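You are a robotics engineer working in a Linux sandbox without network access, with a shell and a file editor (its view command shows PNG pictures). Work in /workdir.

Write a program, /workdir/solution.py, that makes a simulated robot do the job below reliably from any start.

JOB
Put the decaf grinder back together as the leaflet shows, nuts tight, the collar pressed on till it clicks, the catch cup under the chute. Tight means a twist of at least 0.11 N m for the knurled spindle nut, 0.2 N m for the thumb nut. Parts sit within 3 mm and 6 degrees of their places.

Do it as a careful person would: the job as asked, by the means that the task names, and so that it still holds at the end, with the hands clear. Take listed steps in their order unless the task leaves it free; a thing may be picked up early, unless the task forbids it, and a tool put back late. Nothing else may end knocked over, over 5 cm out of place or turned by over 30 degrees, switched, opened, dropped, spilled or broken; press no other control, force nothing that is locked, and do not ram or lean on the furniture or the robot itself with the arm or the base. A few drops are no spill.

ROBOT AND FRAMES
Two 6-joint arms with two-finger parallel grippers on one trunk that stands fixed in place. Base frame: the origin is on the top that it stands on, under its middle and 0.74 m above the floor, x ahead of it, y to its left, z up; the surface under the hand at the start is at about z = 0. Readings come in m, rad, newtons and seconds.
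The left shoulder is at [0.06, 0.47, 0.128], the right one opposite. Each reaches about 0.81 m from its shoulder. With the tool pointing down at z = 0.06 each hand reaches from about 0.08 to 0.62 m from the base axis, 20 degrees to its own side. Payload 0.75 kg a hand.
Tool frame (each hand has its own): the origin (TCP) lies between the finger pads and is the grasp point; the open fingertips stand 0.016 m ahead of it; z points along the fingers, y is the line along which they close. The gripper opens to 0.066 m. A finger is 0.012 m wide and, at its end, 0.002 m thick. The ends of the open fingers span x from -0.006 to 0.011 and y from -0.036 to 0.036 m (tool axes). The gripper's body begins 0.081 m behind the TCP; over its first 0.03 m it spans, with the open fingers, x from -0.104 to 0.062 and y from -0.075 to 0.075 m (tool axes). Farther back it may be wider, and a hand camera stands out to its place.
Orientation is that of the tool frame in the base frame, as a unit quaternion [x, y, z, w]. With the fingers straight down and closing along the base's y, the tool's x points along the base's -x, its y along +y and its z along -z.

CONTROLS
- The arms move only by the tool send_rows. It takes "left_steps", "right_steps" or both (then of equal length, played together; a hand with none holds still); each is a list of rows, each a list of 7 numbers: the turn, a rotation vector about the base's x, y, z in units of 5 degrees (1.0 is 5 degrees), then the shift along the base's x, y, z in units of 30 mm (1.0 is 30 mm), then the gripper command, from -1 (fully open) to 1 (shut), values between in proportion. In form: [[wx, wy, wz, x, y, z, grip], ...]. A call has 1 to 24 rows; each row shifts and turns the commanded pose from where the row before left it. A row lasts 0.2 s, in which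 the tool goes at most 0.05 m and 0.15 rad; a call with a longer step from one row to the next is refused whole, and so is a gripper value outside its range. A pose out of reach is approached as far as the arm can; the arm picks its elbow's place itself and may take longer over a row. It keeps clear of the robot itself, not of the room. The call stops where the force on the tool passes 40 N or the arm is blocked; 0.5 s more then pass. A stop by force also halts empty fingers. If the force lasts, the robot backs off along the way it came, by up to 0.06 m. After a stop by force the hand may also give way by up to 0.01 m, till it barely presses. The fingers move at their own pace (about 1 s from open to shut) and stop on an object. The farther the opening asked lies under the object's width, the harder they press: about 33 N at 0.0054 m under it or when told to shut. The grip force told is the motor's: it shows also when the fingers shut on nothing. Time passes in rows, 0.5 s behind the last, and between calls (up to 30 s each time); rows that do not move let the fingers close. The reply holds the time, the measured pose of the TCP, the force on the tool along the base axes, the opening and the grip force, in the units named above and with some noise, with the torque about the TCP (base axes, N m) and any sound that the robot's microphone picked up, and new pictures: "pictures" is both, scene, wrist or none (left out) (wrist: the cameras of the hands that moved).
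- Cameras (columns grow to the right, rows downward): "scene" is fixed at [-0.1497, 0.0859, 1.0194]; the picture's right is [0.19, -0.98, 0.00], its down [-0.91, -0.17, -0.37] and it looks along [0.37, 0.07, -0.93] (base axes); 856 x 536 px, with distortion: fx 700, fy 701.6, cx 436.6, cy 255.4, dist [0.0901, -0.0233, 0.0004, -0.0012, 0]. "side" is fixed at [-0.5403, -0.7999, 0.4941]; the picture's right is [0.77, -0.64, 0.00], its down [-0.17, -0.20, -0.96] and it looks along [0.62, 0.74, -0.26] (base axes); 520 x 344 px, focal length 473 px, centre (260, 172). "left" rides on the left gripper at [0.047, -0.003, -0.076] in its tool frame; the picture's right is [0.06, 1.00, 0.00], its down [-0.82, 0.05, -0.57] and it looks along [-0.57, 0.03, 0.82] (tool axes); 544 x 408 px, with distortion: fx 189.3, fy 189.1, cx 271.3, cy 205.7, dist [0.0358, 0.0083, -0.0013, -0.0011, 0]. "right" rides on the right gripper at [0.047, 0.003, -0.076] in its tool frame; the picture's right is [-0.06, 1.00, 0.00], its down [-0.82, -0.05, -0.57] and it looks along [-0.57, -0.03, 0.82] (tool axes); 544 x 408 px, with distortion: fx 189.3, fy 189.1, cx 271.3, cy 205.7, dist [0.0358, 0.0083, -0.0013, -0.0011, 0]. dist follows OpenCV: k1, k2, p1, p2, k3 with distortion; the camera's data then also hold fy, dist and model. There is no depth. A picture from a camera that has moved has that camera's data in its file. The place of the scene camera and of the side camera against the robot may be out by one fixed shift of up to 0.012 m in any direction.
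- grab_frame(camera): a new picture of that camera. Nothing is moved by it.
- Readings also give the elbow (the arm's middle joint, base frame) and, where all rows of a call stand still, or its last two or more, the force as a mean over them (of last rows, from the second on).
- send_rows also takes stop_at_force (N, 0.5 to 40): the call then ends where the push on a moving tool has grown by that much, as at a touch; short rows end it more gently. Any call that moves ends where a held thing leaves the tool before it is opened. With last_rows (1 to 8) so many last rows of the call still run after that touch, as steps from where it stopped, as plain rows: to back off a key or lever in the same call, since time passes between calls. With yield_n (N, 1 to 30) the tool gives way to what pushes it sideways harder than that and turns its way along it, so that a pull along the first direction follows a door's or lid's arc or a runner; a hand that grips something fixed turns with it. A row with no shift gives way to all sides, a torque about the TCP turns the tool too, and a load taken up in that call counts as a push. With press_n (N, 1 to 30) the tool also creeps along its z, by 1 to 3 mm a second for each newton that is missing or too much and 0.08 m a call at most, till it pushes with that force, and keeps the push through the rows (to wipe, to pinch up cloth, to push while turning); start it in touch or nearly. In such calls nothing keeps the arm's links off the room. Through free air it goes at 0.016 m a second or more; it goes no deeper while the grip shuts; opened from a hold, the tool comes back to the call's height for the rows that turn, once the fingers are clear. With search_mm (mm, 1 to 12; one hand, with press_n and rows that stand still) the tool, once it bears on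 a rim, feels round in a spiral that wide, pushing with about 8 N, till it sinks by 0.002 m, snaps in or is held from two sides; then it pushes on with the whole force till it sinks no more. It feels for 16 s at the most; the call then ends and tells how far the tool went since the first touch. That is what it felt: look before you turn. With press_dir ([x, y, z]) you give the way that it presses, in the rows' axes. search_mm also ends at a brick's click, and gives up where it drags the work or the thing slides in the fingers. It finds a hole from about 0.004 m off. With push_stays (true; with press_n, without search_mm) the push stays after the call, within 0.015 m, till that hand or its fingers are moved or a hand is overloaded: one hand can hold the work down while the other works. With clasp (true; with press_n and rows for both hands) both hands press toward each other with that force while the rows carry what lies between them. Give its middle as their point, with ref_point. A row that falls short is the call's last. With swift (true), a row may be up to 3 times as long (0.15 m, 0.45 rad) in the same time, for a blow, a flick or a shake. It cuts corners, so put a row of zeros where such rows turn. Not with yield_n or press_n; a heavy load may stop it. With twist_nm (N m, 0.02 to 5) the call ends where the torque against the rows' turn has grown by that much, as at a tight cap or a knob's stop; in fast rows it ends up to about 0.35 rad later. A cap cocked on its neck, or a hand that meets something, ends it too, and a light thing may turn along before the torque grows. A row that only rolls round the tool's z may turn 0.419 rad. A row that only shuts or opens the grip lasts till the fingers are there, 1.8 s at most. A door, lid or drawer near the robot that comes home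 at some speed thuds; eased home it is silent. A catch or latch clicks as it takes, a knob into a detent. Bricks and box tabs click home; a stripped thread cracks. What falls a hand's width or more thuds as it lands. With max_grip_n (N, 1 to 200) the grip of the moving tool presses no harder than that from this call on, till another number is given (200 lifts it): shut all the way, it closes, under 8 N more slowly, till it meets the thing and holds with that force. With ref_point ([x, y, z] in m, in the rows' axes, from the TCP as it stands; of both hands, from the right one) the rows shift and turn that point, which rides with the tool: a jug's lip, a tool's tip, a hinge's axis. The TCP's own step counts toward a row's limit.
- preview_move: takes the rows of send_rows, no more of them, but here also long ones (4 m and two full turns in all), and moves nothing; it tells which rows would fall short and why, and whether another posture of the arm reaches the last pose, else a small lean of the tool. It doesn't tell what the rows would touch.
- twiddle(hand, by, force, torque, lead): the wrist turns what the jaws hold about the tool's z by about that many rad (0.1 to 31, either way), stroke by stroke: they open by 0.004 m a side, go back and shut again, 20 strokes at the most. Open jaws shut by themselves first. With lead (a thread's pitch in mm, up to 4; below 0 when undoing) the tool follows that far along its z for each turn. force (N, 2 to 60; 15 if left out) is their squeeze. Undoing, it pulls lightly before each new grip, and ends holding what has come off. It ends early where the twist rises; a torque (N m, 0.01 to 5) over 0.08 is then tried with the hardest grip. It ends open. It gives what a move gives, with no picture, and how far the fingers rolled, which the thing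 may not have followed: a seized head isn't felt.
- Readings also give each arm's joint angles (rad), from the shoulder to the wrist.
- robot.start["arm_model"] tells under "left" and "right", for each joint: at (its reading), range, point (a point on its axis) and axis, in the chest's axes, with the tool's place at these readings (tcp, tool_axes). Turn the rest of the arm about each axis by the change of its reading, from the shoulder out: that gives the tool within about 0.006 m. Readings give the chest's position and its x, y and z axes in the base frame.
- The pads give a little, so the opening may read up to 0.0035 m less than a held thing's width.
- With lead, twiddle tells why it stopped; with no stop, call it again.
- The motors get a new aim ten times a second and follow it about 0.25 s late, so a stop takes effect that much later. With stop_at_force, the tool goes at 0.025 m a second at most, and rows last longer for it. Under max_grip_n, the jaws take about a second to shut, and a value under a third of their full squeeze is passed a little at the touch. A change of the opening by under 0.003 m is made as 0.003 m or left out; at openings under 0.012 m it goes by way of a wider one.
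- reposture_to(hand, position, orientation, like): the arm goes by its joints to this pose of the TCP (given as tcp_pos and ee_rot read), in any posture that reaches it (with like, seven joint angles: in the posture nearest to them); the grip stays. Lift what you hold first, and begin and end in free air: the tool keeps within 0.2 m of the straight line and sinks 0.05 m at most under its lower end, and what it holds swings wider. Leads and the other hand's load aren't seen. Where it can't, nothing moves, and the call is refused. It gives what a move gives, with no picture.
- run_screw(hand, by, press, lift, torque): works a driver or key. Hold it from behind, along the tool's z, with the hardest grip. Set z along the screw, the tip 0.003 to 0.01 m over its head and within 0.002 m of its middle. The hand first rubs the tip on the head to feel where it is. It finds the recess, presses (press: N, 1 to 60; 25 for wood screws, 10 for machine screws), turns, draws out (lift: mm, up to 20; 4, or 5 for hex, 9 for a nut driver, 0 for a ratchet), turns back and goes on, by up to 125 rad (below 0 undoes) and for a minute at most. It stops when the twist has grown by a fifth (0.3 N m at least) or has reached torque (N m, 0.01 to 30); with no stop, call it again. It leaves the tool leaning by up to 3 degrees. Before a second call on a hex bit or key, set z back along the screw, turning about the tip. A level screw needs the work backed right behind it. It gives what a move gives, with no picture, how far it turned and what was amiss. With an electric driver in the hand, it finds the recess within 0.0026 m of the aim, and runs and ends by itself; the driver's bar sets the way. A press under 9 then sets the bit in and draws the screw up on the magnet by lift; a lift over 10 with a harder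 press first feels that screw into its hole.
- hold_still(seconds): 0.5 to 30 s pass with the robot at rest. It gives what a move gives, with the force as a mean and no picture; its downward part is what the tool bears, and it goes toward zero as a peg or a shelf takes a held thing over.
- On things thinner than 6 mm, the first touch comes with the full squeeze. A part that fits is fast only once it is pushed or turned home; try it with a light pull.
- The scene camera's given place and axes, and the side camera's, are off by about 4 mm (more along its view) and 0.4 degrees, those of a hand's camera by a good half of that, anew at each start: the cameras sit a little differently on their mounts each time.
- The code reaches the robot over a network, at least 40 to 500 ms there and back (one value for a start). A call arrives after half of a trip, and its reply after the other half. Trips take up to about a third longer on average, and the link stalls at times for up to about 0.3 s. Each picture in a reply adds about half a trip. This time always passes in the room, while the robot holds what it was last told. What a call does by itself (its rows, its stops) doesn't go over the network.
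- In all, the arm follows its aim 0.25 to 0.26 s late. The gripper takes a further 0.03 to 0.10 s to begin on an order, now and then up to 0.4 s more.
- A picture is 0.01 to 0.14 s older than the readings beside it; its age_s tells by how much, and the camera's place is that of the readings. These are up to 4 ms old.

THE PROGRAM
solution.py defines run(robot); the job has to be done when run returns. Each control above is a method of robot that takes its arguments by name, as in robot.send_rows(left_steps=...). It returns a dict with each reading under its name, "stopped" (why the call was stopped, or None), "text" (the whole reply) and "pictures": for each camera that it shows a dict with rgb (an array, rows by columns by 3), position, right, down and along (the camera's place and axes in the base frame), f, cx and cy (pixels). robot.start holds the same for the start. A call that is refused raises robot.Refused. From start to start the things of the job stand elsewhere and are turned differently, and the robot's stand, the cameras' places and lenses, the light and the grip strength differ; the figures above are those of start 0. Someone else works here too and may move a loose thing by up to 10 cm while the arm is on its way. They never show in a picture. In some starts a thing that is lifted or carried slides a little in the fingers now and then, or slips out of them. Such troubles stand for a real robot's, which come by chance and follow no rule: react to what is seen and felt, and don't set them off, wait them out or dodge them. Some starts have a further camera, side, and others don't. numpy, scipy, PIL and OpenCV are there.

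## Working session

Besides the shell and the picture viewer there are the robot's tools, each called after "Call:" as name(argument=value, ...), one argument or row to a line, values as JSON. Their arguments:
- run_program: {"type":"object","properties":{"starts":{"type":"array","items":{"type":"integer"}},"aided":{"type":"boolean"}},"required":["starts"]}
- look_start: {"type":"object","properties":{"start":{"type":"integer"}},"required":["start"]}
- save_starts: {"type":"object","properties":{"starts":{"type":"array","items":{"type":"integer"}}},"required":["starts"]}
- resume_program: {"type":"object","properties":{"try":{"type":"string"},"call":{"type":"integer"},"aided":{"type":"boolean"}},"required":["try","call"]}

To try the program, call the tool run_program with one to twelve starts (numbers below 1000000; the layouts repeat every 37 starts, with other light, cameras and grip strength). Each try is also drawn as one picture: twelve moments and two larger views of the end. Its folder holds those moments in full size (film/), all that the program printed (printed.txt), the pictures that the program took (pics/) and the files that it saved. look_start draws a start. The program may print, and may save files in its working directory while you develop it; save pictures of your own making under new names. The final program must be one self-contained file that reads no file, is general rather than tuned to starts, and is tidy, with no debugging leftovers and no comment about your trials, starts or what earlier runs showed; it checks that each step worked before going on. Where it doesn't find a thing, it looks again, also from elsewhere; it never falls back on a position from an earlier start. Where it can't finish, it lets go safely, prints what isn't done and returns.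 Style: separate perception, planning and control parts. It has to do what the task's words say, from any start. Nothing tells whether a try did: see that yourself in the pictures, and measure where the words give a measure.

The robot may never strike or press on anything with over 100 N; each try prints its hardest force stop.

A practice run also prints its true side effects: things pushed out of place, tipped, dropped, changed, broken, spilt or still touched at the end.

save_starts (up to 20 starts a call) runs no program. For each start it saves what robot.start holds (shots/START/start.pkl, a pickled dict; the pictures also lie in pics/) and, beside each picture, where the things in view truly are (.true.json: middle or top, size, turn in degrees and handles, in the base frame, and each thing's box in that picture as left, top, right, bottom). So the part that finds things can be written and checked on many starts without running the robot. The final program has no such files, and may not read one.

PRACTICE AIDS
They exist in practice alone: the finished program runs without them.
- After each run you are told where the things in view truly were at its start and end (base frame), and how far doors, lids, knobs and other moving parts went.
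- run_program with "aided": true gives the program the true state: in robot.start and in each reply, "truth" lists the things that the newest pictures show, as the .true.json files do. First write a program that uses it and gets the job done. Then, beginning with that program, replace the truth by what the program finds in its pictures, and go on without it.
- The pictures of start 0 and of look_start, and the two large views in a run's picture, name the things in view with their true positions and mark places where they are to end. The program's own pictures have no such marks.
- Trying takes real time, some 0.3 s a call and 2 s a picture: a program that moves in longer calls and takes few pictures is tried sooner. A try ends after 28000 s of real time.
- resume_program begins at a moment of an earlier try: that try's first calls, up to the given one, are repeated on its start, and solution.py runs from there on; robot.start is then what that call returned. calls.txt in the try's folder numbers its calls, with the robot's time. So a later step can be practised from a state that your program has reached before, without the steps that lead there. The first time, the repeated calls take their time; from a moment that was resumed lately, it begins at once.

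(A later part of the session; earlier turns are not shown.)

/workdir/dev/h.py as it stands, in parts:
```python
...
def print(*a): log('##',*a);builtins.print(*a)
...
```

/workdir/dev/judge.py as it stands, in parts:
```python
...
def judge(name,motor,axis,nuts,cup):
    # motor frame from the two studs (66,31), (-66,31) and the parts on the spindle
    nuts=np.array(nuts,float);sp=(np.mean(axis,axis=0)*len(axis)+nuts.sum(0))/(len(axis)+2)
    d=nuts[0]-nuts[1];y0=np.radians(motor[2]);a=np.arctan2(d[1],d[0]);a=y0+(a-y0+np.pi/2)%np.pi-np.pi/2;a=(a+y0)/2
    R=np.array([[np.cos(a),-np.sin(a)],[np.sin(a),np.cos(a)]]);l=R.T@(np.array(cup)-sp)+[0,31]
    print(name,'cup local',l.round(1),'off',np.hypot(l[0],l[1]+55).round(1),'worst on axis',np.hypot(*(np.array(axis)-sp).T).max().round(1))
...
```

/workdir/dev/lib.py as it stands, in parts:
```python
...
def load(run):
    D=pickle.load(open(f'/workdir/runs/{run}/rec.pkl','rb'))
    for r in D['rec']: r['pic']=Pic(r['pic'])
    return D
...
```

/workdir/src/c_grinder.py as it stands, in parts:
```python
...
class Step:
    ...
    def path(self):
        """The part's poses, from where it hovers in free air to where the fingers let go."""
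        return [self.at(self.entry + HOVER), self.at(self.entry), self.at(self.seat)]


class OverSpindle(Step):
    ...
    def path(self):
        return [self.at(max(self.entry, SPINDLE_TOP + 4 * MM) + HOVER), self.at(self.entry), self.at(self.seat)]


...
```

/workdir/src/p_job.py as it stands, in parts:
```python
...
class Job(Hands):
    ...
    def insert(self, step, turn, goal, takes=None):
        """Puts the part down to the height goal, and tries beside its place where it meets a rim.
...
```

```bash
cd /workdir && cat > /tmp/j56.py <<'E'
import sys; sys.path.insert(0,'/workdir/dev')
from judge import judge
judge(387692,(393,171,-91),[(424,171),(425,171),(424,171),(424,171),(424,171),(424,171),(424,171)],[(425,237),(423,105)],(340,172))
judge(414862,(318,119,-93),[(349,117),(349,118),(349,116),(349,117),(349,117),(348,116),(348,117),(349,117),(349,117),(349,117)],[(352,183),(345,51)],(263,122))
judge(478942,(384,152,-90),[(415,152),(415,152),(415,151),(415,152),(414,152),(414,152),(414,152),(414,152),(415,152),(414,152)],[(414,86),(415,218)],(330,153))
judge(462268,(371,183,82),[(340,186),(341,187),(341,187),(340,187),(341,187),(341,186),(341,187)],[(349,252),(332,122)],(424,175))
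judge(131280,(375,158,-104),[(405,150)]*5+[(405,151),(406,150),(406,150),(405,151),(405,150)],[(390,86),(421,215)],(323,171))
judge(344646,(366,138,-88),[(396,139),(397,139),(397,139),(398,139),(398,139),(398,140),(397,139)],[(394,205),(399,73)],(294,136))
judge(456801,(387,94,83),[(356,97)]*6+[(355,97)]*2,[(348,32),(364,163)],(440,89))
judge(740084,(386,152,95),[(355,150),(356,149),(356,149),(356,150),(356,149),(356,148),(355,149),(355,149),(355,149),(356,149)],[(361,84),(349,215)],(441,158))
judge(205550,(392,75,108),[(362,65)]*2+[(363,65)]*5,[(383,3),(342,128)],(444,91))
E
python3 /tmp/j56.py; ls runs/056_start344646 runs/056_start344646/pics | tail -22; tail -32 runs/056_start344646/calls.txt | cut -c1-150
```

```text
387692 cup local [  0.4 -53.1] off 1.9 worst on axis 0.9
414862 cup local [ -0.6 -54.9] off 0.6 worst on axis 1.2
478942 cup local [ -0.8 -53.5] off 1.7 worst on axis 1.0
462268 cup local [ -0.5 -53.2] off 1.9 worst on axis 1.0
131280 cup local [ -0.6 -53.8] off 1.3 worst on axis 0.8
344646 cup local [ -0.6 -72.2] off 17.2 worst on axis 1.3
456801 cup local [  2.2 -53.6] off 2.6 worst on axis 0.8
740084 cup local [  1.2 -54.9] off 1.2 worst on axis 1.3
205550 cup local [ -0.6 -54.4] off 0.9 worst on axis 0.7
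945_right.json
945_right.png
955_right.json
955_right.png
957_right.json
957_right.png
967_right.json
967_right.png
970_right.json
970_right.png
972_right.json
972_right.png
974_right.json
974_right.png
976_right.json
976_right.png
985_left.json
985_left.png
988_left.json
988_left.png
991_left.json
991_left.png
903 1212.9 s send_rows
904 1213.9 s send_rows
905 1214.8 s send_rows
906 1215.8 s send_rows
907 1216.8 s send_rows
908 1217.9 s send_rows
909 1218.0 s grab_frame
910 1220.1 s send_rows
911 1221.7 s send_rows
912 1221.7 s grab_frame
913 1223.2 s send_rows
914 1223.3 s grab_frame
915 1224.6 s send_rows
916 1224.7 s grab_frame
917 1226.2 s send_rows
918 1226.2 s grab_frame
919 1227.1 s send_rows
920 1227.9 s send_rows
921 1228.6 s reposture_to
922 1229.6 s send_rows
923 1231.5 s send_rows
924 1237.2 s send_rows
925 1239.1 s send_rows
926 1242.3 s send_rows
927 1242.4 s grab_frame
928 1246.7 s send_rows
929 1246.8 s grab_frame
930 1252.7 s send_rows
931 1255.7 s send_rows
932 1255.8 s grab_frame
933 1262.1 s send_rows
934 1265.4 s send_rows
```

View /workdir/runs/056_start344646/film.png

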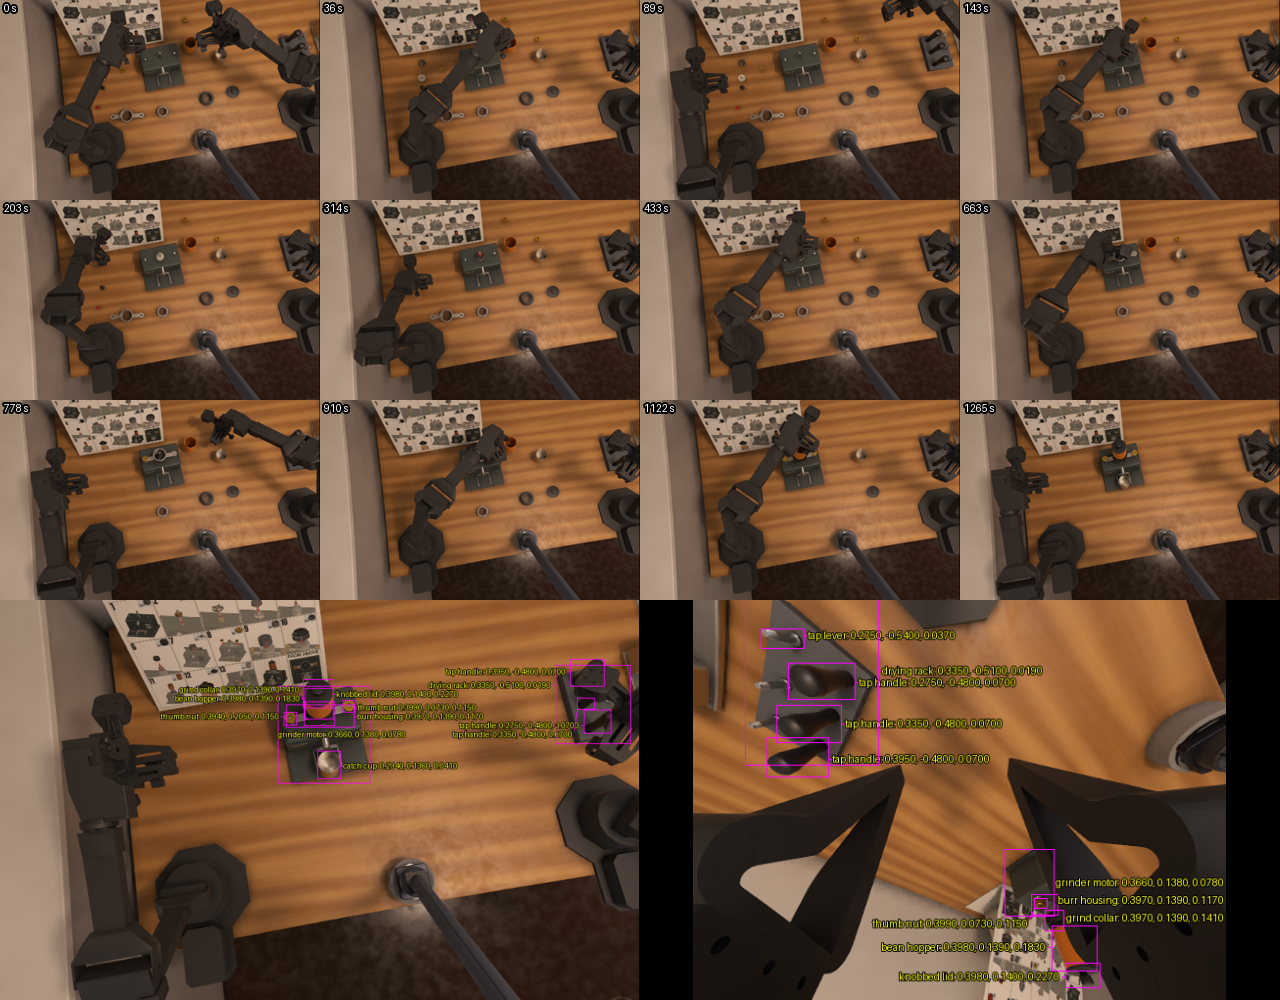

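```bash
cd /workdir && ls runs/056_start344646/pics/*.png | tail -14 | xargs -n1 basename | tr '\n' ' '; cat runs/056_start344646/pics/976_right.json | head -c 600; python3 - <<'E'
import cv2,numpy as np
d='/workdir/runs/056_start344646/pics/'
n=['957_right','967_right','970_right','972_right','974_right','976_right','985_left','988_left','991_left']
im=[cv2.imread(d+x+'.png') for x in n]
for i,x in zip(im,n): cv2.putText(i,x,(5,20),0,.7,(0,255,255),2)
cv2.imwrite('/tmp/m.png',np.vstack([np.hstack(im[i:i+3]) for i in (0,3,6)]))
E
sed -n '/def sight_fitted/,/^    def [a-z_]*(/p' src/g_bench.py
```

```text
920_left.png 934_left.png 943_right.png 945_right.png 955_right.png 957_right.png 967_right.png 970_right.png 972_right.png 974_right.png 976_right.png 985_left.png 988_left.png 991_left.png {"position": [0.3038, 0.1342, 0.1483], "right": [0.6674, -0.7442, -0.0285], "down": [-0.7442, -0.6679, 0.0132], "along": [-0.0288, 0.0124, -0.9995], "f": 189.3, "cx": 271.3, "cy": 205.7, "fy": 189.1, "dist": [0.0358, 0.0083, -0.0013, -0.0011, 0], "model": "radial", "age_s": 0.021}    def sight_fitted(self, view, step):
        """The level shift, in the motor's axes, that would bring a step's part to its place; None if it is unclear."""
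        motor = self.sight_motor(view)
        if motor is None:
            return None
        seen = inverse(view.camera) @ motor
        view.screens += [(block, seen) for block in Motor.blocks]
        doubt = np.diag(np.square([0.002, 0.002, 0.002, 0.003, 0.003, 0.0002]))
        fit = fit_shape(view, step.kind, seen @ step.at(step.seat), doubt)
        self.last = fit.quality, fit.share
        if fit.quality < GOOD_FIT or fit.share < 0.5:
            return None
        return (step.at(step.seat) - inverse(seen) @ fit.place)[:3, 3] * [1, 1, 0]

    def add_fitted(self, step):
```

View /tmp/m.png

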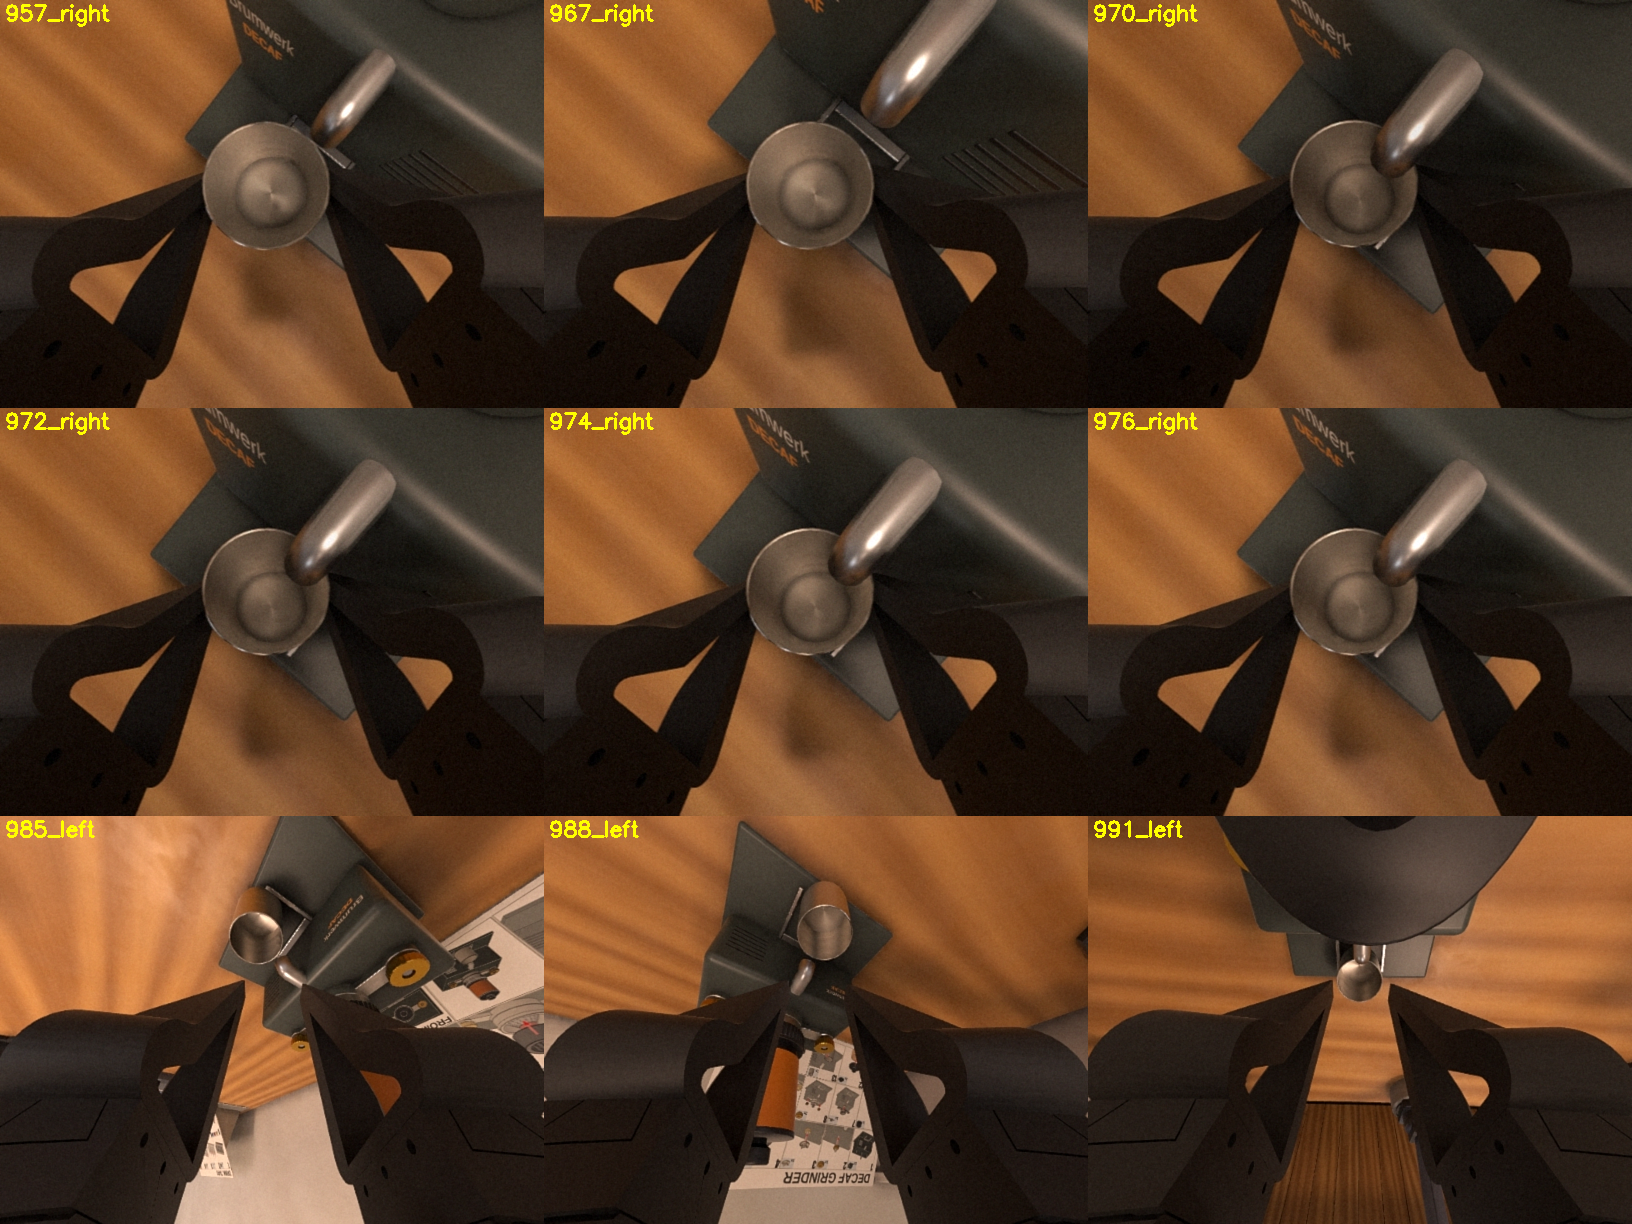

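View /workdir/runs/056_start333044/film.png

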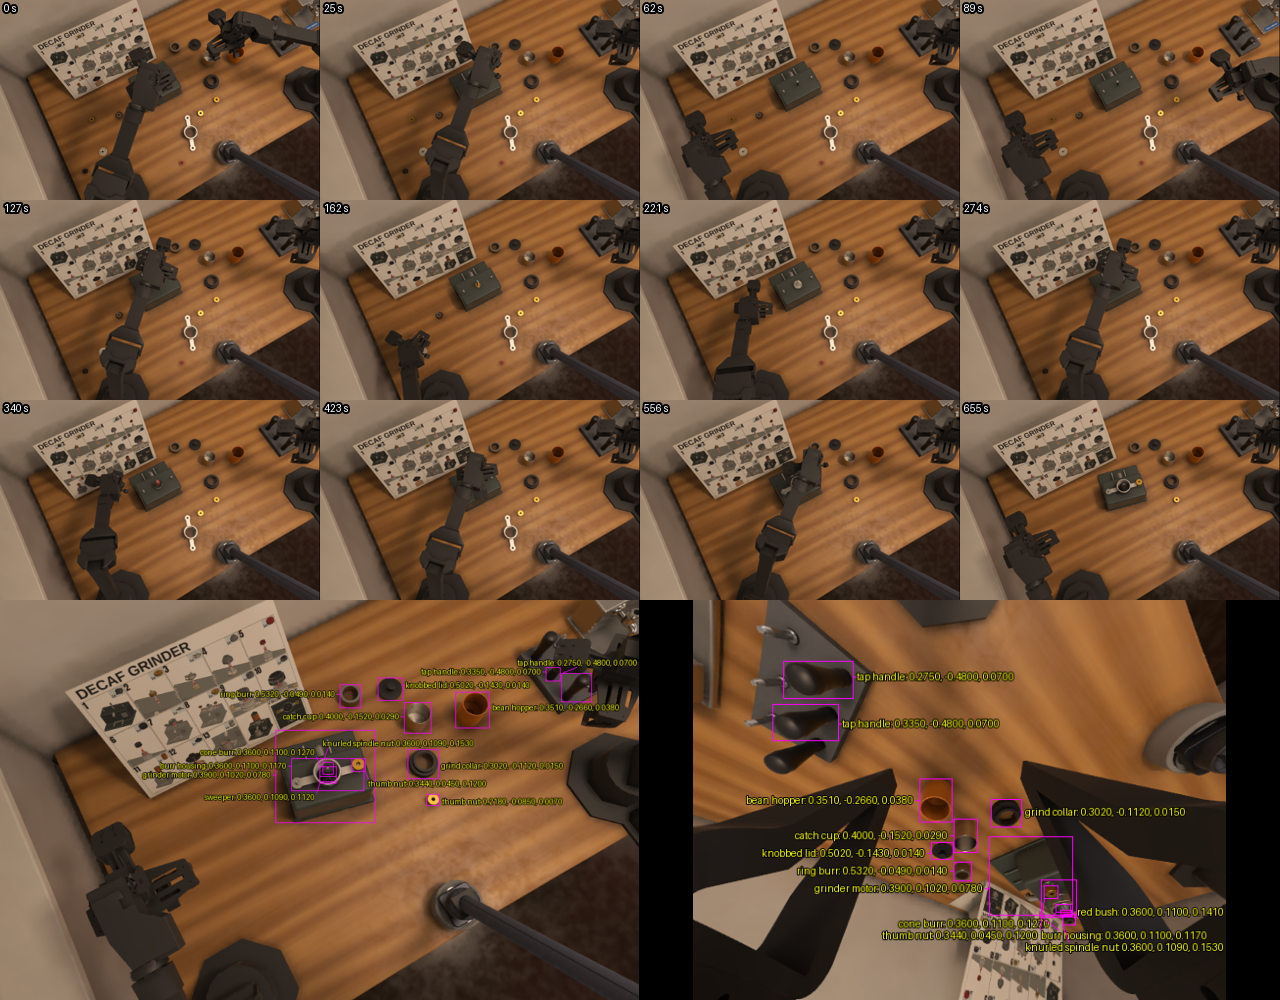

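```bash
cd /workdir && ls runs/056_start333044/; ls runs/056_start333044/pics/*.png | tail -24 | xargs -n1 basename | tr '\n' ' '; tail -110 runs/056_start333044/calls.txt | awk '{printf "%s:%s:%s ", $1,$2,substr($4,1,4)}'; echo; sed -n '/^    def push/,$p' src/m_arm.py
```

```text
calls.txt
film
film.png
pics
printed.txt
solution.py
244_left.png 254_left.png 268_left.png 270_left.png 285_left.png 288_left.png 298_left.png 306_left.png 325_left.png 346_left.png 363_left.png 365_left.png 373_left.png 375_left.png 399_left.png 406_left.png 408_left.png 417_left.png 419_left.png 433_left.png 441_left.png 458_left.png 470_left.png 482_left.png 336:494.8:grab 337:496.2:send 338:497.5:send 339:498.8:send 340:500.2:send 341:501.2:send 342:502.5:send 343:503.6:send 344:504.4:send 345:505.3:send 346:506.1:send 347:506.9:send 348:507.8:send 349:508.6:send 350:509.5:send 351:510.3:send 352:511.2:send 353:512.0:send 354:512.9:send 355:513.7:send 356:514.5:send 357:515.4:send 358:516.2:send 359:516.4:grab 360:517.4:repo 361:518.4:send 362:520.3:send 363:521.8:prev 364:527.5:send 365:527.6:grab 366:529.3:send 367:529.4:grab 368:530.7:send 369:532.1:send 370:533.2:send 371:534.4:send 372:535.5:send 373:537.3:send 374:543.1:send 375:544.4:send 376:544.8:grab 377:547.0:send 378:547.1:grab 379:548.7:send 380:550.1:send 381:551.4:send 382:552.6:send 383:553.9:send 384:555.1:send 385:556.0:send 386:556.8:send 387:557.7:send 388:558.5:send 389:559.5:send 390:560.3:send 391:560.5:grab 392:566.0:send 393:568.6:send 394:569.5:repo 395:572.5:send 396:573.4:repo 397:574.5:send 398:577.9:send 399:578.1:grab 400:579.6:send 401:580.8:send 402:581.9:send 403:585.3:send 404:586.4:send 405:589.8:send 406:592.9:send 407:595.3:send 408:597.4:send 409:599.2:send 410:600.3:send 411:601.5:send 412:603.6:send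 413:605.4:send 414:606.5:send 415:606.6:grab 416:610.4:send 417:612.9:send 418:615.3:send 419:617.8:send 420:620.6:send 421:621.8:send 422:623.1:send 423:623.9:send 424:625.8:send 425:626.7:send 426:626.8:grab 427:628.6:send 428:630.1:send 429:631.5:send 430:633.0:send 431:634.2:send 432:635.4:send 433:636.7:send 434:638.2:send 435:639.5:send 436:641.3:send 437:642.2:send 438:642.3:grab 439:644.2:send 440:645.5:send 441:646.8:send 442:648.0:send 443:649.2:send 444:650.3:send 445:655.1:send 
    def push(self, force, rest):
        """Loads the joints, from an aim at which they rest, so that the tool pushes with a force and no torque."""
        tool, twists = joint_twists(self.side, self.joints)
        return self.send([rest + twists[3:].T @ tool[:3, :3].T @ force / self.STIFFNESS])

    def is_held_down(self):
        """Pulls up lightly, and tells whether the tool stays."""
        self.anchor()
        height = self.tool[2, 3]
        self.send([self.aim] * 12, press_n=2.5, press_dir=[0.0, 0.0, 1.0])
        stays = self.tool[2, 3] < height + 0.003
        self.anchor()
        return stays

    def roll(self, angle, fast=False, **options):
        """Turns the last joint alone."""
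        self.way[5] = np.sign(angle)
        angles = np.linspace(0, angle, 2 + int(abs(angle) / (0.4 if fast else 0.145)))[1:]
        return self.send(self.aim + np.outer(angles, np.eye(6)[5]), 0.41, **options)

    def open_to(self, opening):
        self.grip = float(np.clip(1 - 2 * opening / FULL_OPENING, -1, 1))
        self.send([self.aim])


class NutRunner:
    """Runs a nut down its post with one hand, stroke by stroke, and tightens it.

    arc: the yaws between which the hand, with this lean, is free to roll clockwise.
    locate: a function that measures the motor's pose, given the height of the nut.
    """

    def __init__(self, arm, step, lean, arc, locate):
        self.arm, self.step, self.lean, self.arc, self.locate = arm, step, lean, arc, locate
        self.motor = None
        self.turned, self.needed = 0.0, 2 * np.pi * (step.start - step.seat) / step.PITCH
        self.idle_twists = [0.05]

    @property
    def yaw(self):
        return np.mean(self.arc) + wrapped(heading(-self.arm.tool[:3, 0]) - np.mean(self.arc))

    @property
    def idle(self):
        """The twist that the joint's own friction shows."""
        return np.clip(np.median(self.idle_twists), 0.04, 0.14)

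    def swing(self, angle, fast=False, **options):
        """Turns the hand by its last joint alone if that points at the nut, else by all joints about the post."""
        arm, post = self.arm, self.motor @ self.step.at(0)
        tool, yaw = arm.tool, self.yaw
        upright_over_post = np.hypot(*tool[:2, 2]) < 0.05 and gap(tool[:3, 3], post[:3, 3]) < 0.0022
        if upright_over_post or self.lean and self.turned:
            stopped = arm.roll(angle, fast, **options)
        else:
            angles = np.linspace(0, angle, 2 + int(abs(angle) / arm.ROW_TURN))[1:]
            course = [arm.rig.joints(post @ upright(yaw=each) @ inverse(post) @ tool) for each in angles]
            stopped = arm.follow(course, learn=False, **options)
        if arm.grip == 1:
            self.turned += yaw - self.yaw
        return stopped

    def engage(self, motor, last_yaw):
        """Gives the nut its first stroke, as it was brought. Tells whether the thread has taken it."""
        self.motor, self.turned = motor, 0.0
        self.swing(-((self.yaw - last_yaw) % (2 * np.pi)), twist_nm=0.15)
        return self.arm.is_held_down()

    def _grasp(self, yaw):
        return nut_grasp(self.step, self.motor, yaw, 0.0, self.lean)

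    def regrip(self, look):
        """Opens, turns back, and takes the nut anew. Where the hand is far off, it comes down afresh from above."""
        arm, step = self.arm, self.step
        tolerance, slack = (0.0018, 0.003) if self.lean else (0.0009, 0.0018)
        for tries in range(4):
            arm.open_to(release_width(step.kind))
            afresh = tries or np.linalg.norm(twist_between(arm.tool, self._grasp(self.yaw))[:2]) > 0.07
            if afresh:
                arm.glide(lifted(self._grasp(self.yaw), 0.02), pace=0.3)
            self.swing(self.arc[0] - self.yaw, fast=True)
            if look or afresh:
                self.motor = self.locate(max(step.seat, step.start - step.PITCH * self.turned / (2 * np.pi)))
            if arm.sink_to(self._grasp(self.arc[0]), tolerance, slack, tries=7 if afresh else 5) < 0.004:
                arm.open_to(0.0)
            if abs(arm.opening - step.kind.width) < 0.004:
                return
        raise Stuck(f"the fingers do not find the {step.kind.name} on its post")

    def stroke(self):
        """Turns the nut as far as the hand can, fast while its seat is far. Tells whether it met resistance."""
        free = min(self.yaw - self.arc[1], self.needed - 2.5 - self.turned)
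        stopped = free > 0.3 and self.swing(-free, fast=True, twist_nm=0.15)
        if not stopped and self.yaw > self.arc[1] + 0.3:
            stopped = self.swing(self.arc[1] - self.yaw, twist_nm=0.1)
        if stopped or self.turned > self.needed - 4 and self.arm.twist > self.idle + 0.2:
            return True
        self.idle_twists.append(self.arm.twist)
        return False

    def wring(self, wanted):
        """Turns on by little steps, till the twist is as wanted or the fingers slide. Returns the highest twist."""
        arm = self.arm
        start, twists = arm.tool[:3, 3], [0.0]
        while len(twists) < 16 and twists[-1] < wanted:
            if self.yaw <= self.arc[1] or gap(arm.tool[:3, 3], start) >= 0.002 or self.swing(-0.05):
                break
            twists.append(arm.twist - self.idle)
        self.last = twists
        return max(twists)

    def run(self):
        """Ends with the nut tight and still in the fingers."""
        step, firm_tries, look = self.step, 0, True
        for count in range(40):
            self.regrip(look or count % 3 == 0)
            before, twist = self.turned, 0.0
            try:
                look = self.stroke()
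                if look and (self.turned > self.needed - 4 or self.turned < before + 0.6):
                    twist = self.wring(step.twist + 0.1)
            except Slipped:
                look = True
            firm_tries += twist > step.twist + 0.04
            if twist > step.twist + 0.1 and not self.lean or firm_tries == 2:
                return
            if self.turned > self.needed + 15:
                break
        raise Stuck(f"the {step.kind.name} does not get tight")
```

```bash
cd /workdir && python3 - <<'E'
import cv2,numpy as np,json
d='/workdir/runs/056_start333044/pics/'
n=['365_left','373_left','375_left','399_left','406_left','408_left','417_left','419_left','433_left','441_left','458_left','470_left']
im=[cv2.imread(d+x+'.png') for x in n]
for i,x in zip(im,n): cv2.putText(i,x,(5,20),0,.7,(0,255,255),2);j=json.load(open(d+x+'.json'));print(x,j['position'],j['along'])
cv2.imwrite('/tmp/m.png',cv2.resize(np.vstack([np.hstack(im[i:i+4]) for i in (0,4,8)]),None,fx=.8,fy=.8,interpolation=cv2.INTER_AREA))
E
grep -n grab runs/056_start333044/calls.txt | tail -14 | awk '{printf "%s ",$1}'
```

```text
365_left [0.1863, 0.1164, 0.1351] [-0.4842, -0.2981, -0.8226]
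373_left [0.3437, 0.1525, 0.2923] [0.4584, -0.363, -0.8112]
375_left [0.3456, 0.1528, 0.2354] [0.4637, -0.3582, -0.8103]
399_left [0.3445, 0.1512, 0.2062] [0.4664, -0.3616, -0.8073]
406_left [0.1789, 0.0519, 0.1364] [0.2127, -0.5511, -0.8069]
408_left [0.1802, 0.0512, 0.1129] [0.2112, -0.5457, -0.8109]
417_left [0.3687, 0.0115, 0.2401] [0.1418, 0.5601, -0.8162]
419_left [0.3678, 0.0092, 0.2197] [0.1395, 0.5619, -0.8154]
433_left [0.3676, 0.0101, 0.2085] [0.1441, 0.5629, -0.8139]
441_left [0.393, 0.0115, 0.2087] [-0.1646, 0.549, -0.8194]
458_left [0.3673, -0.01, 0.2252] [-0.2012, 0.5276, -0.8253]
470_left [0.3911, 0.0094, 0.226] [-0.1572, 0.5534, -0.8179]
324:324 326:326 334:334 336:336 359:359 365:365 367:367 376:376 378:378 391:391 399:399 415:415 426:426 438:438 
```

View /tmp/m.png

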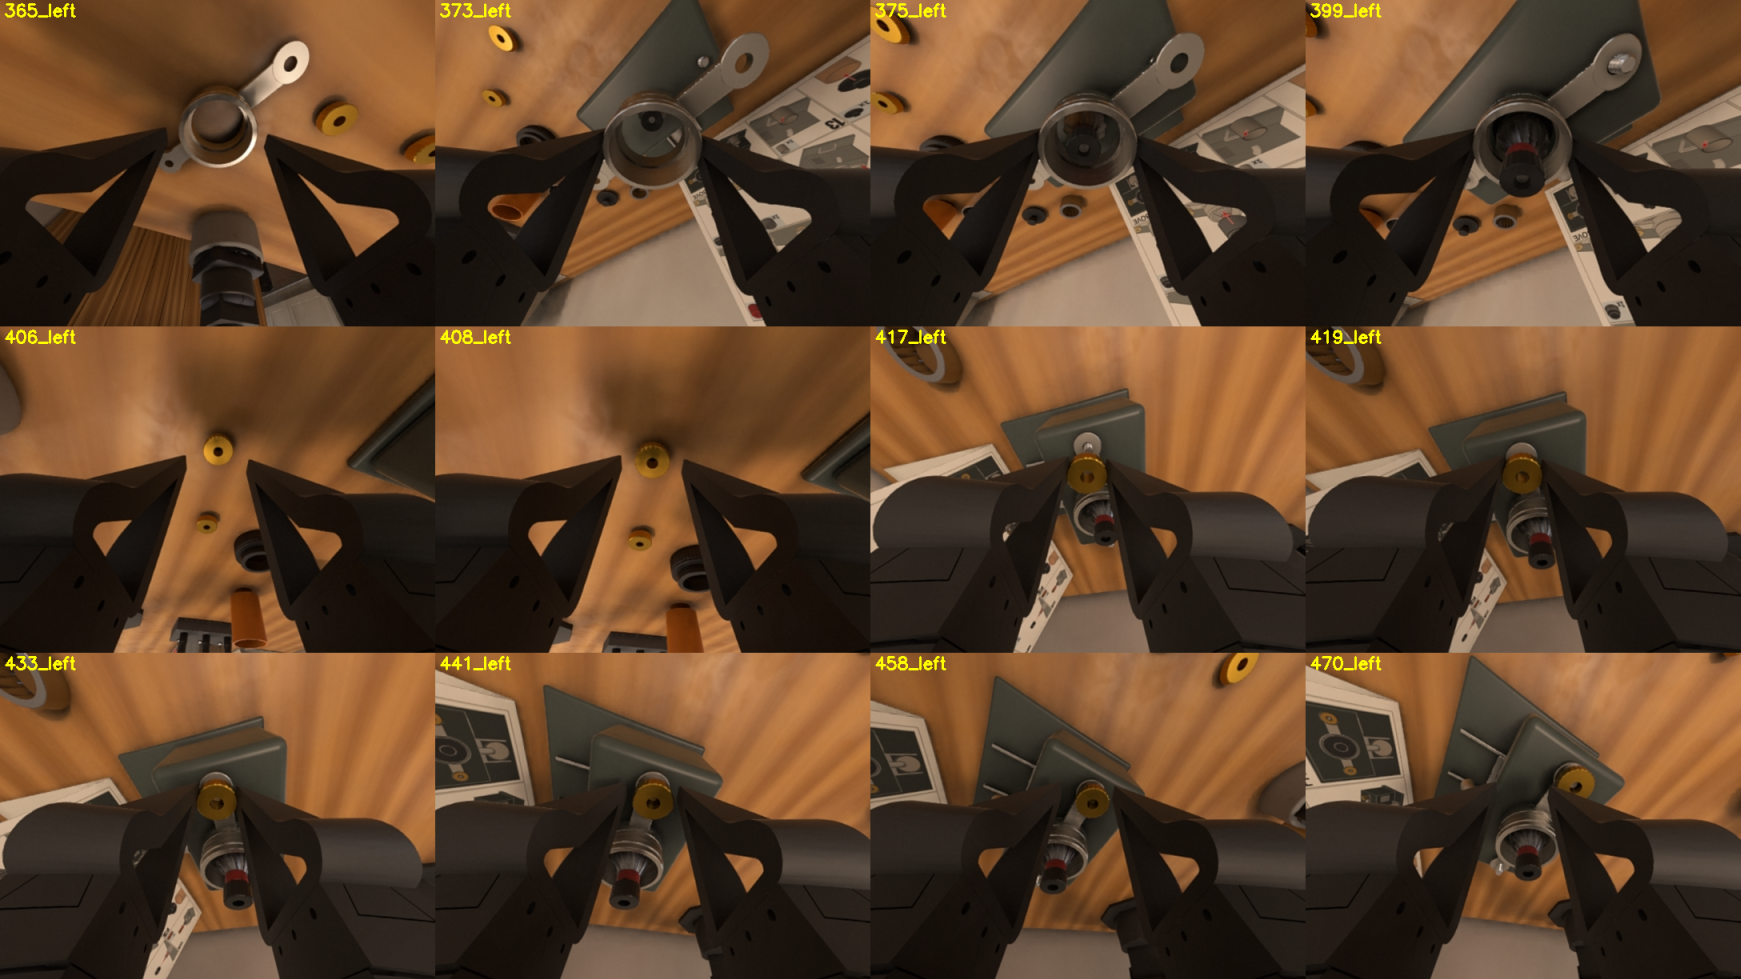

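```bash
cd /workdir && cat > dev/x_peek.py <<'E'
def run(robot):
    s=robot.start
    print(s['text'][:900])
    print([(t['name'],t['centre'],t['yaw']) for t in s.get('truth') or [] if t['name'] in('grinder motor','thumb nut')])
E
cp dev/x_peek.py solution.py; sed -n '/    def arc/,/    def fitting/p;/^def nut_grasp/,/^def /p' src/k_plan.py
```

```text
def nut_grasp(step, motor, yaw, tilt, lean):
    """The tool pose that takes a nut on its post. lean swings the whole hand toward its shoulder, whatever the yaw."""
    place = motor @ step.at(step.seat + step.LIFT)
    middle = carry(place, [0, 0, 0.7 * step.kind.height])
    ahead = heading(middle - SHOULDER["left"])
    swing = pose(lean * np.array([np.sin(ahead), -np.cos(ahead), 0]), middle) @ pose(shift=-middle)
    return swing @ grasp_pose(step.kind, place, yaw, tilt, 0.012 * lean)


def withdrawn(tool, height):
    def arc(self, room, step, tilt, lean=0.0):
        """The first and last yaw of the longest clockwise stroke that a hand can give a nut."""
        motor = self.bench.motor.pose()
        ahead = heading(carry(motor, [*step.place, 0]) - SHOULDER[room.arm.side])
        runs = [[]]
        for yaw in ahead + np.arange(2.7, -2.71, -0.1):
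            tool = nut_grasp(step, motor, yaw, tilt, lean)
            free = room.cost([tool, lifted(tool, step.start - step.seat)], release_width(step.kind), 0.0) < np.inf
            if free and room.arm.rig.joints(tool)[2] > room.STRETCHED:
                runs[-1].append(yaw)
            else:
                runs.append([])
        longest = max(runs, key=len) or [ahead]
        return longest[0], longest[-1]

    def lean(self, arm, step):
        """The least lean with which an arm reaches a nut on its post without being stretched."""
        for lean in np.arange(0, 0.25, 0.01):
            if arm.rig.joints(nut_grasp(step, self.bench.motor.pose(), 0.0, 0.0, lean))[2] > Room.STRETCHED + 0.08:
                break
        return lean

    def _lookout(self, room, place, yaw, tilt):
        """A free tool pose at a place, or drawn in from it as far as needed; else None."""
        inward = (SHOULDER[room.arm.side] - place) * [1, 1, 0]
        for share in np.arange(0, 0.6, 0.03):
            tool = pointing_down(place + share * inward, yaw, tilt)
            easy = room.cost([tool], FULL_OPENING) < 1.2
            if easy and room.gaps(room.arm.rig.joints(tool), FULL_OPENING).min() > 0.03:
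                return tool
        return None

    def tour(self, arm, number):
        """Poses from which a hand sees the motor, if its place is known, and the bench. They differ with the number."""
        wishes = [((x, y, 0.24), yaw, 0.0) for x, y, yaw in self.BENCH_VIEWS[arm.side]]
        if self.bench.motor is not None:
            centre = carry(self.bench.motor.pose(), [0, 0.015, 0])
            ahead = heading(centre - SHOULDER[arm.side])
            wishes = [(carry(upright(*centre[:2], yaw=ahead), view[:3]), ahead + view[3], view[4])
                      for view in self.MOTOR_VIEWS[arm.side]] + wishes
        room, change = self.room(arm), np.sin(2.4 * number)
        tools = [self._lookout(room, np.add(place, [0.04 * change, 0, 0]), yaw + 0.3 * change, tilt)
                 for place, yaw, tilt in wishes]
        return [tool for tool in tools if tool is not None]

    def peeks(self, thing):
        """Up to three poses of one arm from which it sees a part from near by, and from different sides."""
        part = thing.kind.part
        top, options, peeks = carry(thing.spot.pose(), [0, 0, max(part.height, part.radius)]), [], []
        for arm in self.arms.values():
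            room = self.room(arm)
            for height, yaw, tilt in product((0.065, 0.1), self.YAWS[::2], (-0.4, 0.0, 0.3, 0.7)):
                tool = pointing_down(top, yaw, tilt) @ upright(x=0.02, z=-height)
                cost = room.cost([tool], FULL_OPENING, 0.0) + 3 * abs(tilt - 0.3) + 20 * height
                options.append((cost, yaw, arm, tool))
        for cost, yaw, arm, tool in sorted(options, key=lambda option: option[0]):
            if cost < np.inf and all(arm is other and abs(wrapped(yaw - side)) > 1.5 for side, other, _ in peeks):
                peeks.append((yaw, arm, tool))
        return [peek[1:] for peek in peeks[:3]]

    def straddle(self, step, shift):
        """How a cup on the motor is best pushed by a shift, with one finger on either side of its wall.

        Returns the arm, the way of the push and the tool's pose at the touch, both in the cup's frame.
        """
        kind, options = step.kind, []
        place, wished = self.bench.motor.pose() @ step.at(step.seat), np.arctan2(-shift[0], max(shift[1], 0.0))
        for arm in self.arms.values():
            room = self.room(arm, step)
            for turn, flip, tilt in product(np.arange(-7, 8) / 5, (0, np.pi), np.arange(-4, 5) * 0.15):
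                if abs(turn - wished) > 1.0:
                    continue
                way = carry(upright(yaw=turn), [0, 1, 0])
                on_rim = way * (step.SLOT / 2 - kind.radius) + [0, 0, kind.height]
                tool = pointing_down(on_rim, turn + flip, tilt) @ upright(x=-2 * MM, z=2 * MM)
                cost = room.cost([place @ tool, place @ lifted(tool, clearing(kind))], step.SLOT, 0.0)
                options.append((cost + 6 * (turn - wished) ** 2 + abs(tilt), arm, way, tool))
        cost, arm, way, tool = min(options, key=lambda option: option[0])
        if cost == np.inf:
            raise Mishap(f"no hand can get at the {kind.name}")
        return arm, way, tool

    def parkings(self, arm, kind, held, wished=None):
        """Poses on the table to which an arm can bring its part, the best first, and if possible at the wished place.

        A part that stays on its side is best left such that a hand can turn it further.
        """
        rooms = [self.room(each) for each in (arm, self.other(arm))]
        rest = min(forms(kind.part), key=lambda form: abs(form.angle - kind.angle))
        places = ([] if wished is None else [wished]) + self._free_places(rooms[0], kind)[:16]
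        options = []
        for (rank, place), turn in product(enumerate(places), self.YAWS[::2 if rest.angle else 1]):
            cost = self.placing(rooms[0], kind, held, parking_path(place), [turn])[0] + 0.25 * rank
            end = place @ upright(yaw=turn)
            if cost < np.inf and rest.angle and rest.period:
                onward = [plan.cost for room in rooms for plan in self._rightings(room, rest, end) if plan.turned]
                cost += min([40, *onward])
            elif place is wished:
                cost -= 10
            options.append((cost, end))
        return [end for cost, end in sorted(options, key=lambda option: option[0]) if cost < np.inf]

    def plans(self, step, thing):
        """All ways to get a part to its place, the easiest first."""
        rooms, place = [self.room(self.arms[side], thing) for side in SIDES], thing.spot.pose()
        if thing.kind is not step.kind:
            return easiest_first(plan for room in rooms for plan in self._rightings(room, thing.kind, place))
        fitters = rooms if isinstance(step, Sliding) else rooms[:1]
        plans = [plan for room in fitters for plan in self._direct(room, step, place)]
        if min((plan.cost for plan in plans), default=np.inf) > 5:
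            plans += self._relays(rooms, fitters, step, thing)
        return easiest_first(plans)
```

Call:
resume_program(
  try="056_start333044",
  call=405,
  aided=true,
)

```text
start 333044: the program ran to its end; ended at 590 s after 0 calls; force stops 0; side effects: gr thumb0 is still touched; picture: runs/057_start333044/film.png
truly, at the start (base frame, m): grinder motor middle [0.414, 0.125, 0.078], turned 89.0 degrees; brass bearing middle [0.414, 0.447, 0.004], turned -179.0 degrees; sweeper middle [0.264, 0.463, 0.005], turned -148.0 degrees; cone burr middle [0.371, 0.333, 0.01], turned 141.0 degrees; red bush middle [0.058, 0.192, 0.005], turned 15.0 degrees; burr housing middle [0.149, 0.095, 0.017], turned -21.0 degrees; ring burr middle [0.532, -0.049, 0.014], turned -58.0 degrees; bean hopper middle [0.351, -0.266, 0.038], turned 80.0 degrees; knobbed lid middle [0.502, -0.143, 0.014], turned 3.0 degrees; catch cup middle [0.4, -0.152, 0.029], turned -64.0 degrees; knurled spindle nut middle [0.229, 0.559, 0.006], turned 93.0 degrees; thumb nut middle [0.2, 0.01, 0.007], turned 84.0 degrees; thumb nut middle [0.218, -0.085, 0.007], turned -90.0 degrees; grind collar middle [0.302, -0.112, 0.015], turned 1.0 degrees; grinder leaflet middle [0.63, 0.261, 0.133], turned -90.0 degrees; tap handle middle [0.335, -0.48, 0.07], turned 90.0 degrees
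truly, at the end (base frame, m): grinder motor middle [0.404, 0.116, 0.078], turned 83.0 degrees; brass bearing middle [0.374, 0.12, 0.104], turned 130.0 degrees; sweeper middle [0.374, 0.12, 0.112], turned 129.0 degrees; cone burr middle [0.374, 0.12, 0.127], turned 120.0 degrees; red bush middle [0.374, 0.12, 0.141], turned 55.0 degrees; burr housing middle [0.373, 0.12, 0.117], turned 83.0 degrees; ring burr middle [0.532, -0.049, 0.014], turned -58.0 degrees; bean hopper middle [0.351, -0.266, 0.038], turned 80.0 degrees; knobbed lid middle [0.502, -0.143, 0.014], turned 3.0 degrees; catch cup middle [0.4, -0.152, 0.029], turned -64.0 degrees; knurled spindle nut middle [0.374, 0.12, 0.153], turned 158.0 degrees; thumb nut middle [0.366, 0.054, 0.12], turned -55.0 degrees; thumb nut middle [0.218, -0.085, 0.007], turned -90.0 degrees; grind collar middle [0.302, -0.112, 0.015], turned 1.0 degrees; tap handle middle [0.275, -0.48, 0.07], turned 90.0 degrees; tap handle middle [0.335, -0.48, 0.07], turned 90.0 degrees
t: 589.8
left_tcp_pos: [0.4001, 0.0747, 0.1238]
left_ee_rot: [0.797, -0.603, 0.004, -0.024]
left_wrist_force: [9.0, 6.3, 6.2]
left_wrist_torque: [0.06, 0.18, -0.05]
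left_opening: 0.0334
left_grip_force: 0.0
left_joint angles: [0.88, 0.618, 0.0, 1.004, -0.049, 1.524, 2.726]
left_elbow: [0.202, 0.299, 0.338]
right_tcp_pos: [0.2073, -0.3419, 0.2741]
right_ee_rot: [-0.372, 0.928, -0.026, -0.001]
right_wrist_force: [-0.7, -0.3, -0.1]
right_wrist_torque: [0.01, 0.0, 0.02]
right_opening: 0.0659
right_grip_force: 0.1
right_joint angles: [0.766, -0.515, 0.0, 1.901, -0.049, 1.777, -0.009]
right_elbow: [-0.0089, -0.5362, 0.418]
left joints allow a turn about the tool's z of: [5.76, -0.175]
chest position: [-0.0001, 0.0001, 0.1281]
chest axes: [[1.0, 0.0, 0.0], [0.0, 1.0, 0.0], [0.0, 0.0, 1.0]]
[('grinder motor', [0.404, 0.116, 0.078], 83.0), ('thumb nut', [0.366, 0.054, 0.12], -54.0), ('thumb nut', [0.218, -0.085, 0.007], -90.0)]
```

Call:
resume_program(
  try="056_start333044",
  call=403,
  aided=true,
)

```text
start 333044: the program ran to its end; ended at 585 s after 0 calls; force stops 0; side effects: gr thumb0 is still touched; picture: runs/058_start333044/film.png
truly, at the start (base frame, m): grinder motor middle [0.414, 0.125, 0.078], turned 89.0 degrees; brass bearing middle [0.414, 0.447, 0.004], turned -179.0 degrees; sweeper middle [0.264, 0.463, 0.005], turned -148.0 degrees; cone burr middle [0.371, 0.333, 0.01], turned 141.0 degrees; red bush middle [0.058, 0.192, 0.005], turned 15.0 degrees; burr housing middle [0.149, 0.095, 0.017], turned -21.0 degrees; ring burr middle [0.532, -0.049, 0.014], turned -58.0 degrees; bean hopper middle [0.351, -0.266, 0.038], turned 80.0 degrees; knobbed lid middle [0.502, -0.143, 0.014], turned 3.0 degrees; catch cup middle [0.4, -0.152, 0.029], turned -64.0 degrees; knurled spindle nut middle [0.229, 0.559, 0.006], turned 93.0 degrees; thumb nut middle [0.2, 0.01, 0.007], turned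 84.0 degrees; thumb nut middle [0.218, -0.085, 0.007], turned -90.0 degrees; grind collar middle [0.302, -0.112, 0.015], turned 1.0 degrees; grinder leaflet middle [0.63, 0.261, 0.133], turned -90.0 degrees; tap handle middle [0.335, -0.48, 0.07], turned 90.0 degrees
truly, at the end (base frame, m): grinder motor middle [0.413, 0.125, 0.078], turned 89.0 degrees; brass bearing middle [0.383, 0.125, 0.104], turned 135.0 degrees; sweeper middle [0.382, 0.125, 0.112], turned 134.0 degrees; cone burr middle [0.382, 0.126, 0.127], turned 125.0 degrees; red bush middle [0.382, 0.125, 0.141], turned 60.0 degrees; burr housing middle [0.383, 0.125, 0.117], turned 88.0 degrees; ring burr middle [0.532, -0.049, 0.014], turned -58.0 degrees; bean hopper middle [0.351, -0.266, 0.038], turned 80.0 degrees; knobbed lid middle [0.502, -0.143, 0.014], turned 3.0 degrees; catch cup middle [0.4, -0.152, 0.029], turned -64.0 degrees; knurled spindle nut middle [0.382, 0.125, 0.153], turned 163.0 degrees; thumb nut middle [0.381, 0.059, 0.12], turned 8.0 degrees; thumb nut middle [0.218, -0.085, 0.007], turned -90.0 degrees; grind collar middle [0.302, -0.112, 0.015], turned 1.0 degrees; tap handle middle [0.275, -0.48, 0.07], turned 90.0 degrees; tap handle middle [0.335, -0.48, 0.07], turned 90.0 degrees
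t: 585.3
left_tcp_pos: [0.3803, 0.0561, 0.1253]
left_ee_rot: [0.978, -0.207, 0.008, -0.005]
left_wrist_force: [-2.6, 1.5, 4.1]
left_wrist_torque: [0.35, 0.04, 0.06]
left_opening: 0.0238
left_grip_force: 32.0
left_joint angles: [0.92, 0.618, 0.0, 0.997, -0.017, 1.522, -2.639]
left_elbow: [0.195, 0.293, 0.338]
right_tcp_pos: [0.2073, -0.3419, 0.2741]
right_ee_rot: [-0.372, 0.928, -0.026, -0.001]
right_wrist_force: [-0.7, -0.4, -0.1]
right_wrist_torque: [0.01, 0.0, 0.02]
right_opening: 0.0659
right_grip_force: 0.1
right_joint angles: [0.766, -0.515, 0.0, 1.901, -0.049, 1.777, -0.009]
right_elbow: [-0.0089, -0.5362, 0.418]
left joints allow a turn about the tool's z of: [0.349, -5.585]
chest position: [-0.0001, 0.0001, 0.1281]
chest axes: [[1.0, 0.0, 0.0], [0.0, 1.0, 0.0], [0.0, 0.0, 1.0]]
[('grinder motor', [0.413, 0.125, 0.078], 89.0), ('thumb nut', [0.381, 0.059, 0.12], 8.0), ('thumb nut', [0.218, -0.085, 0.007], -90.0)]
```

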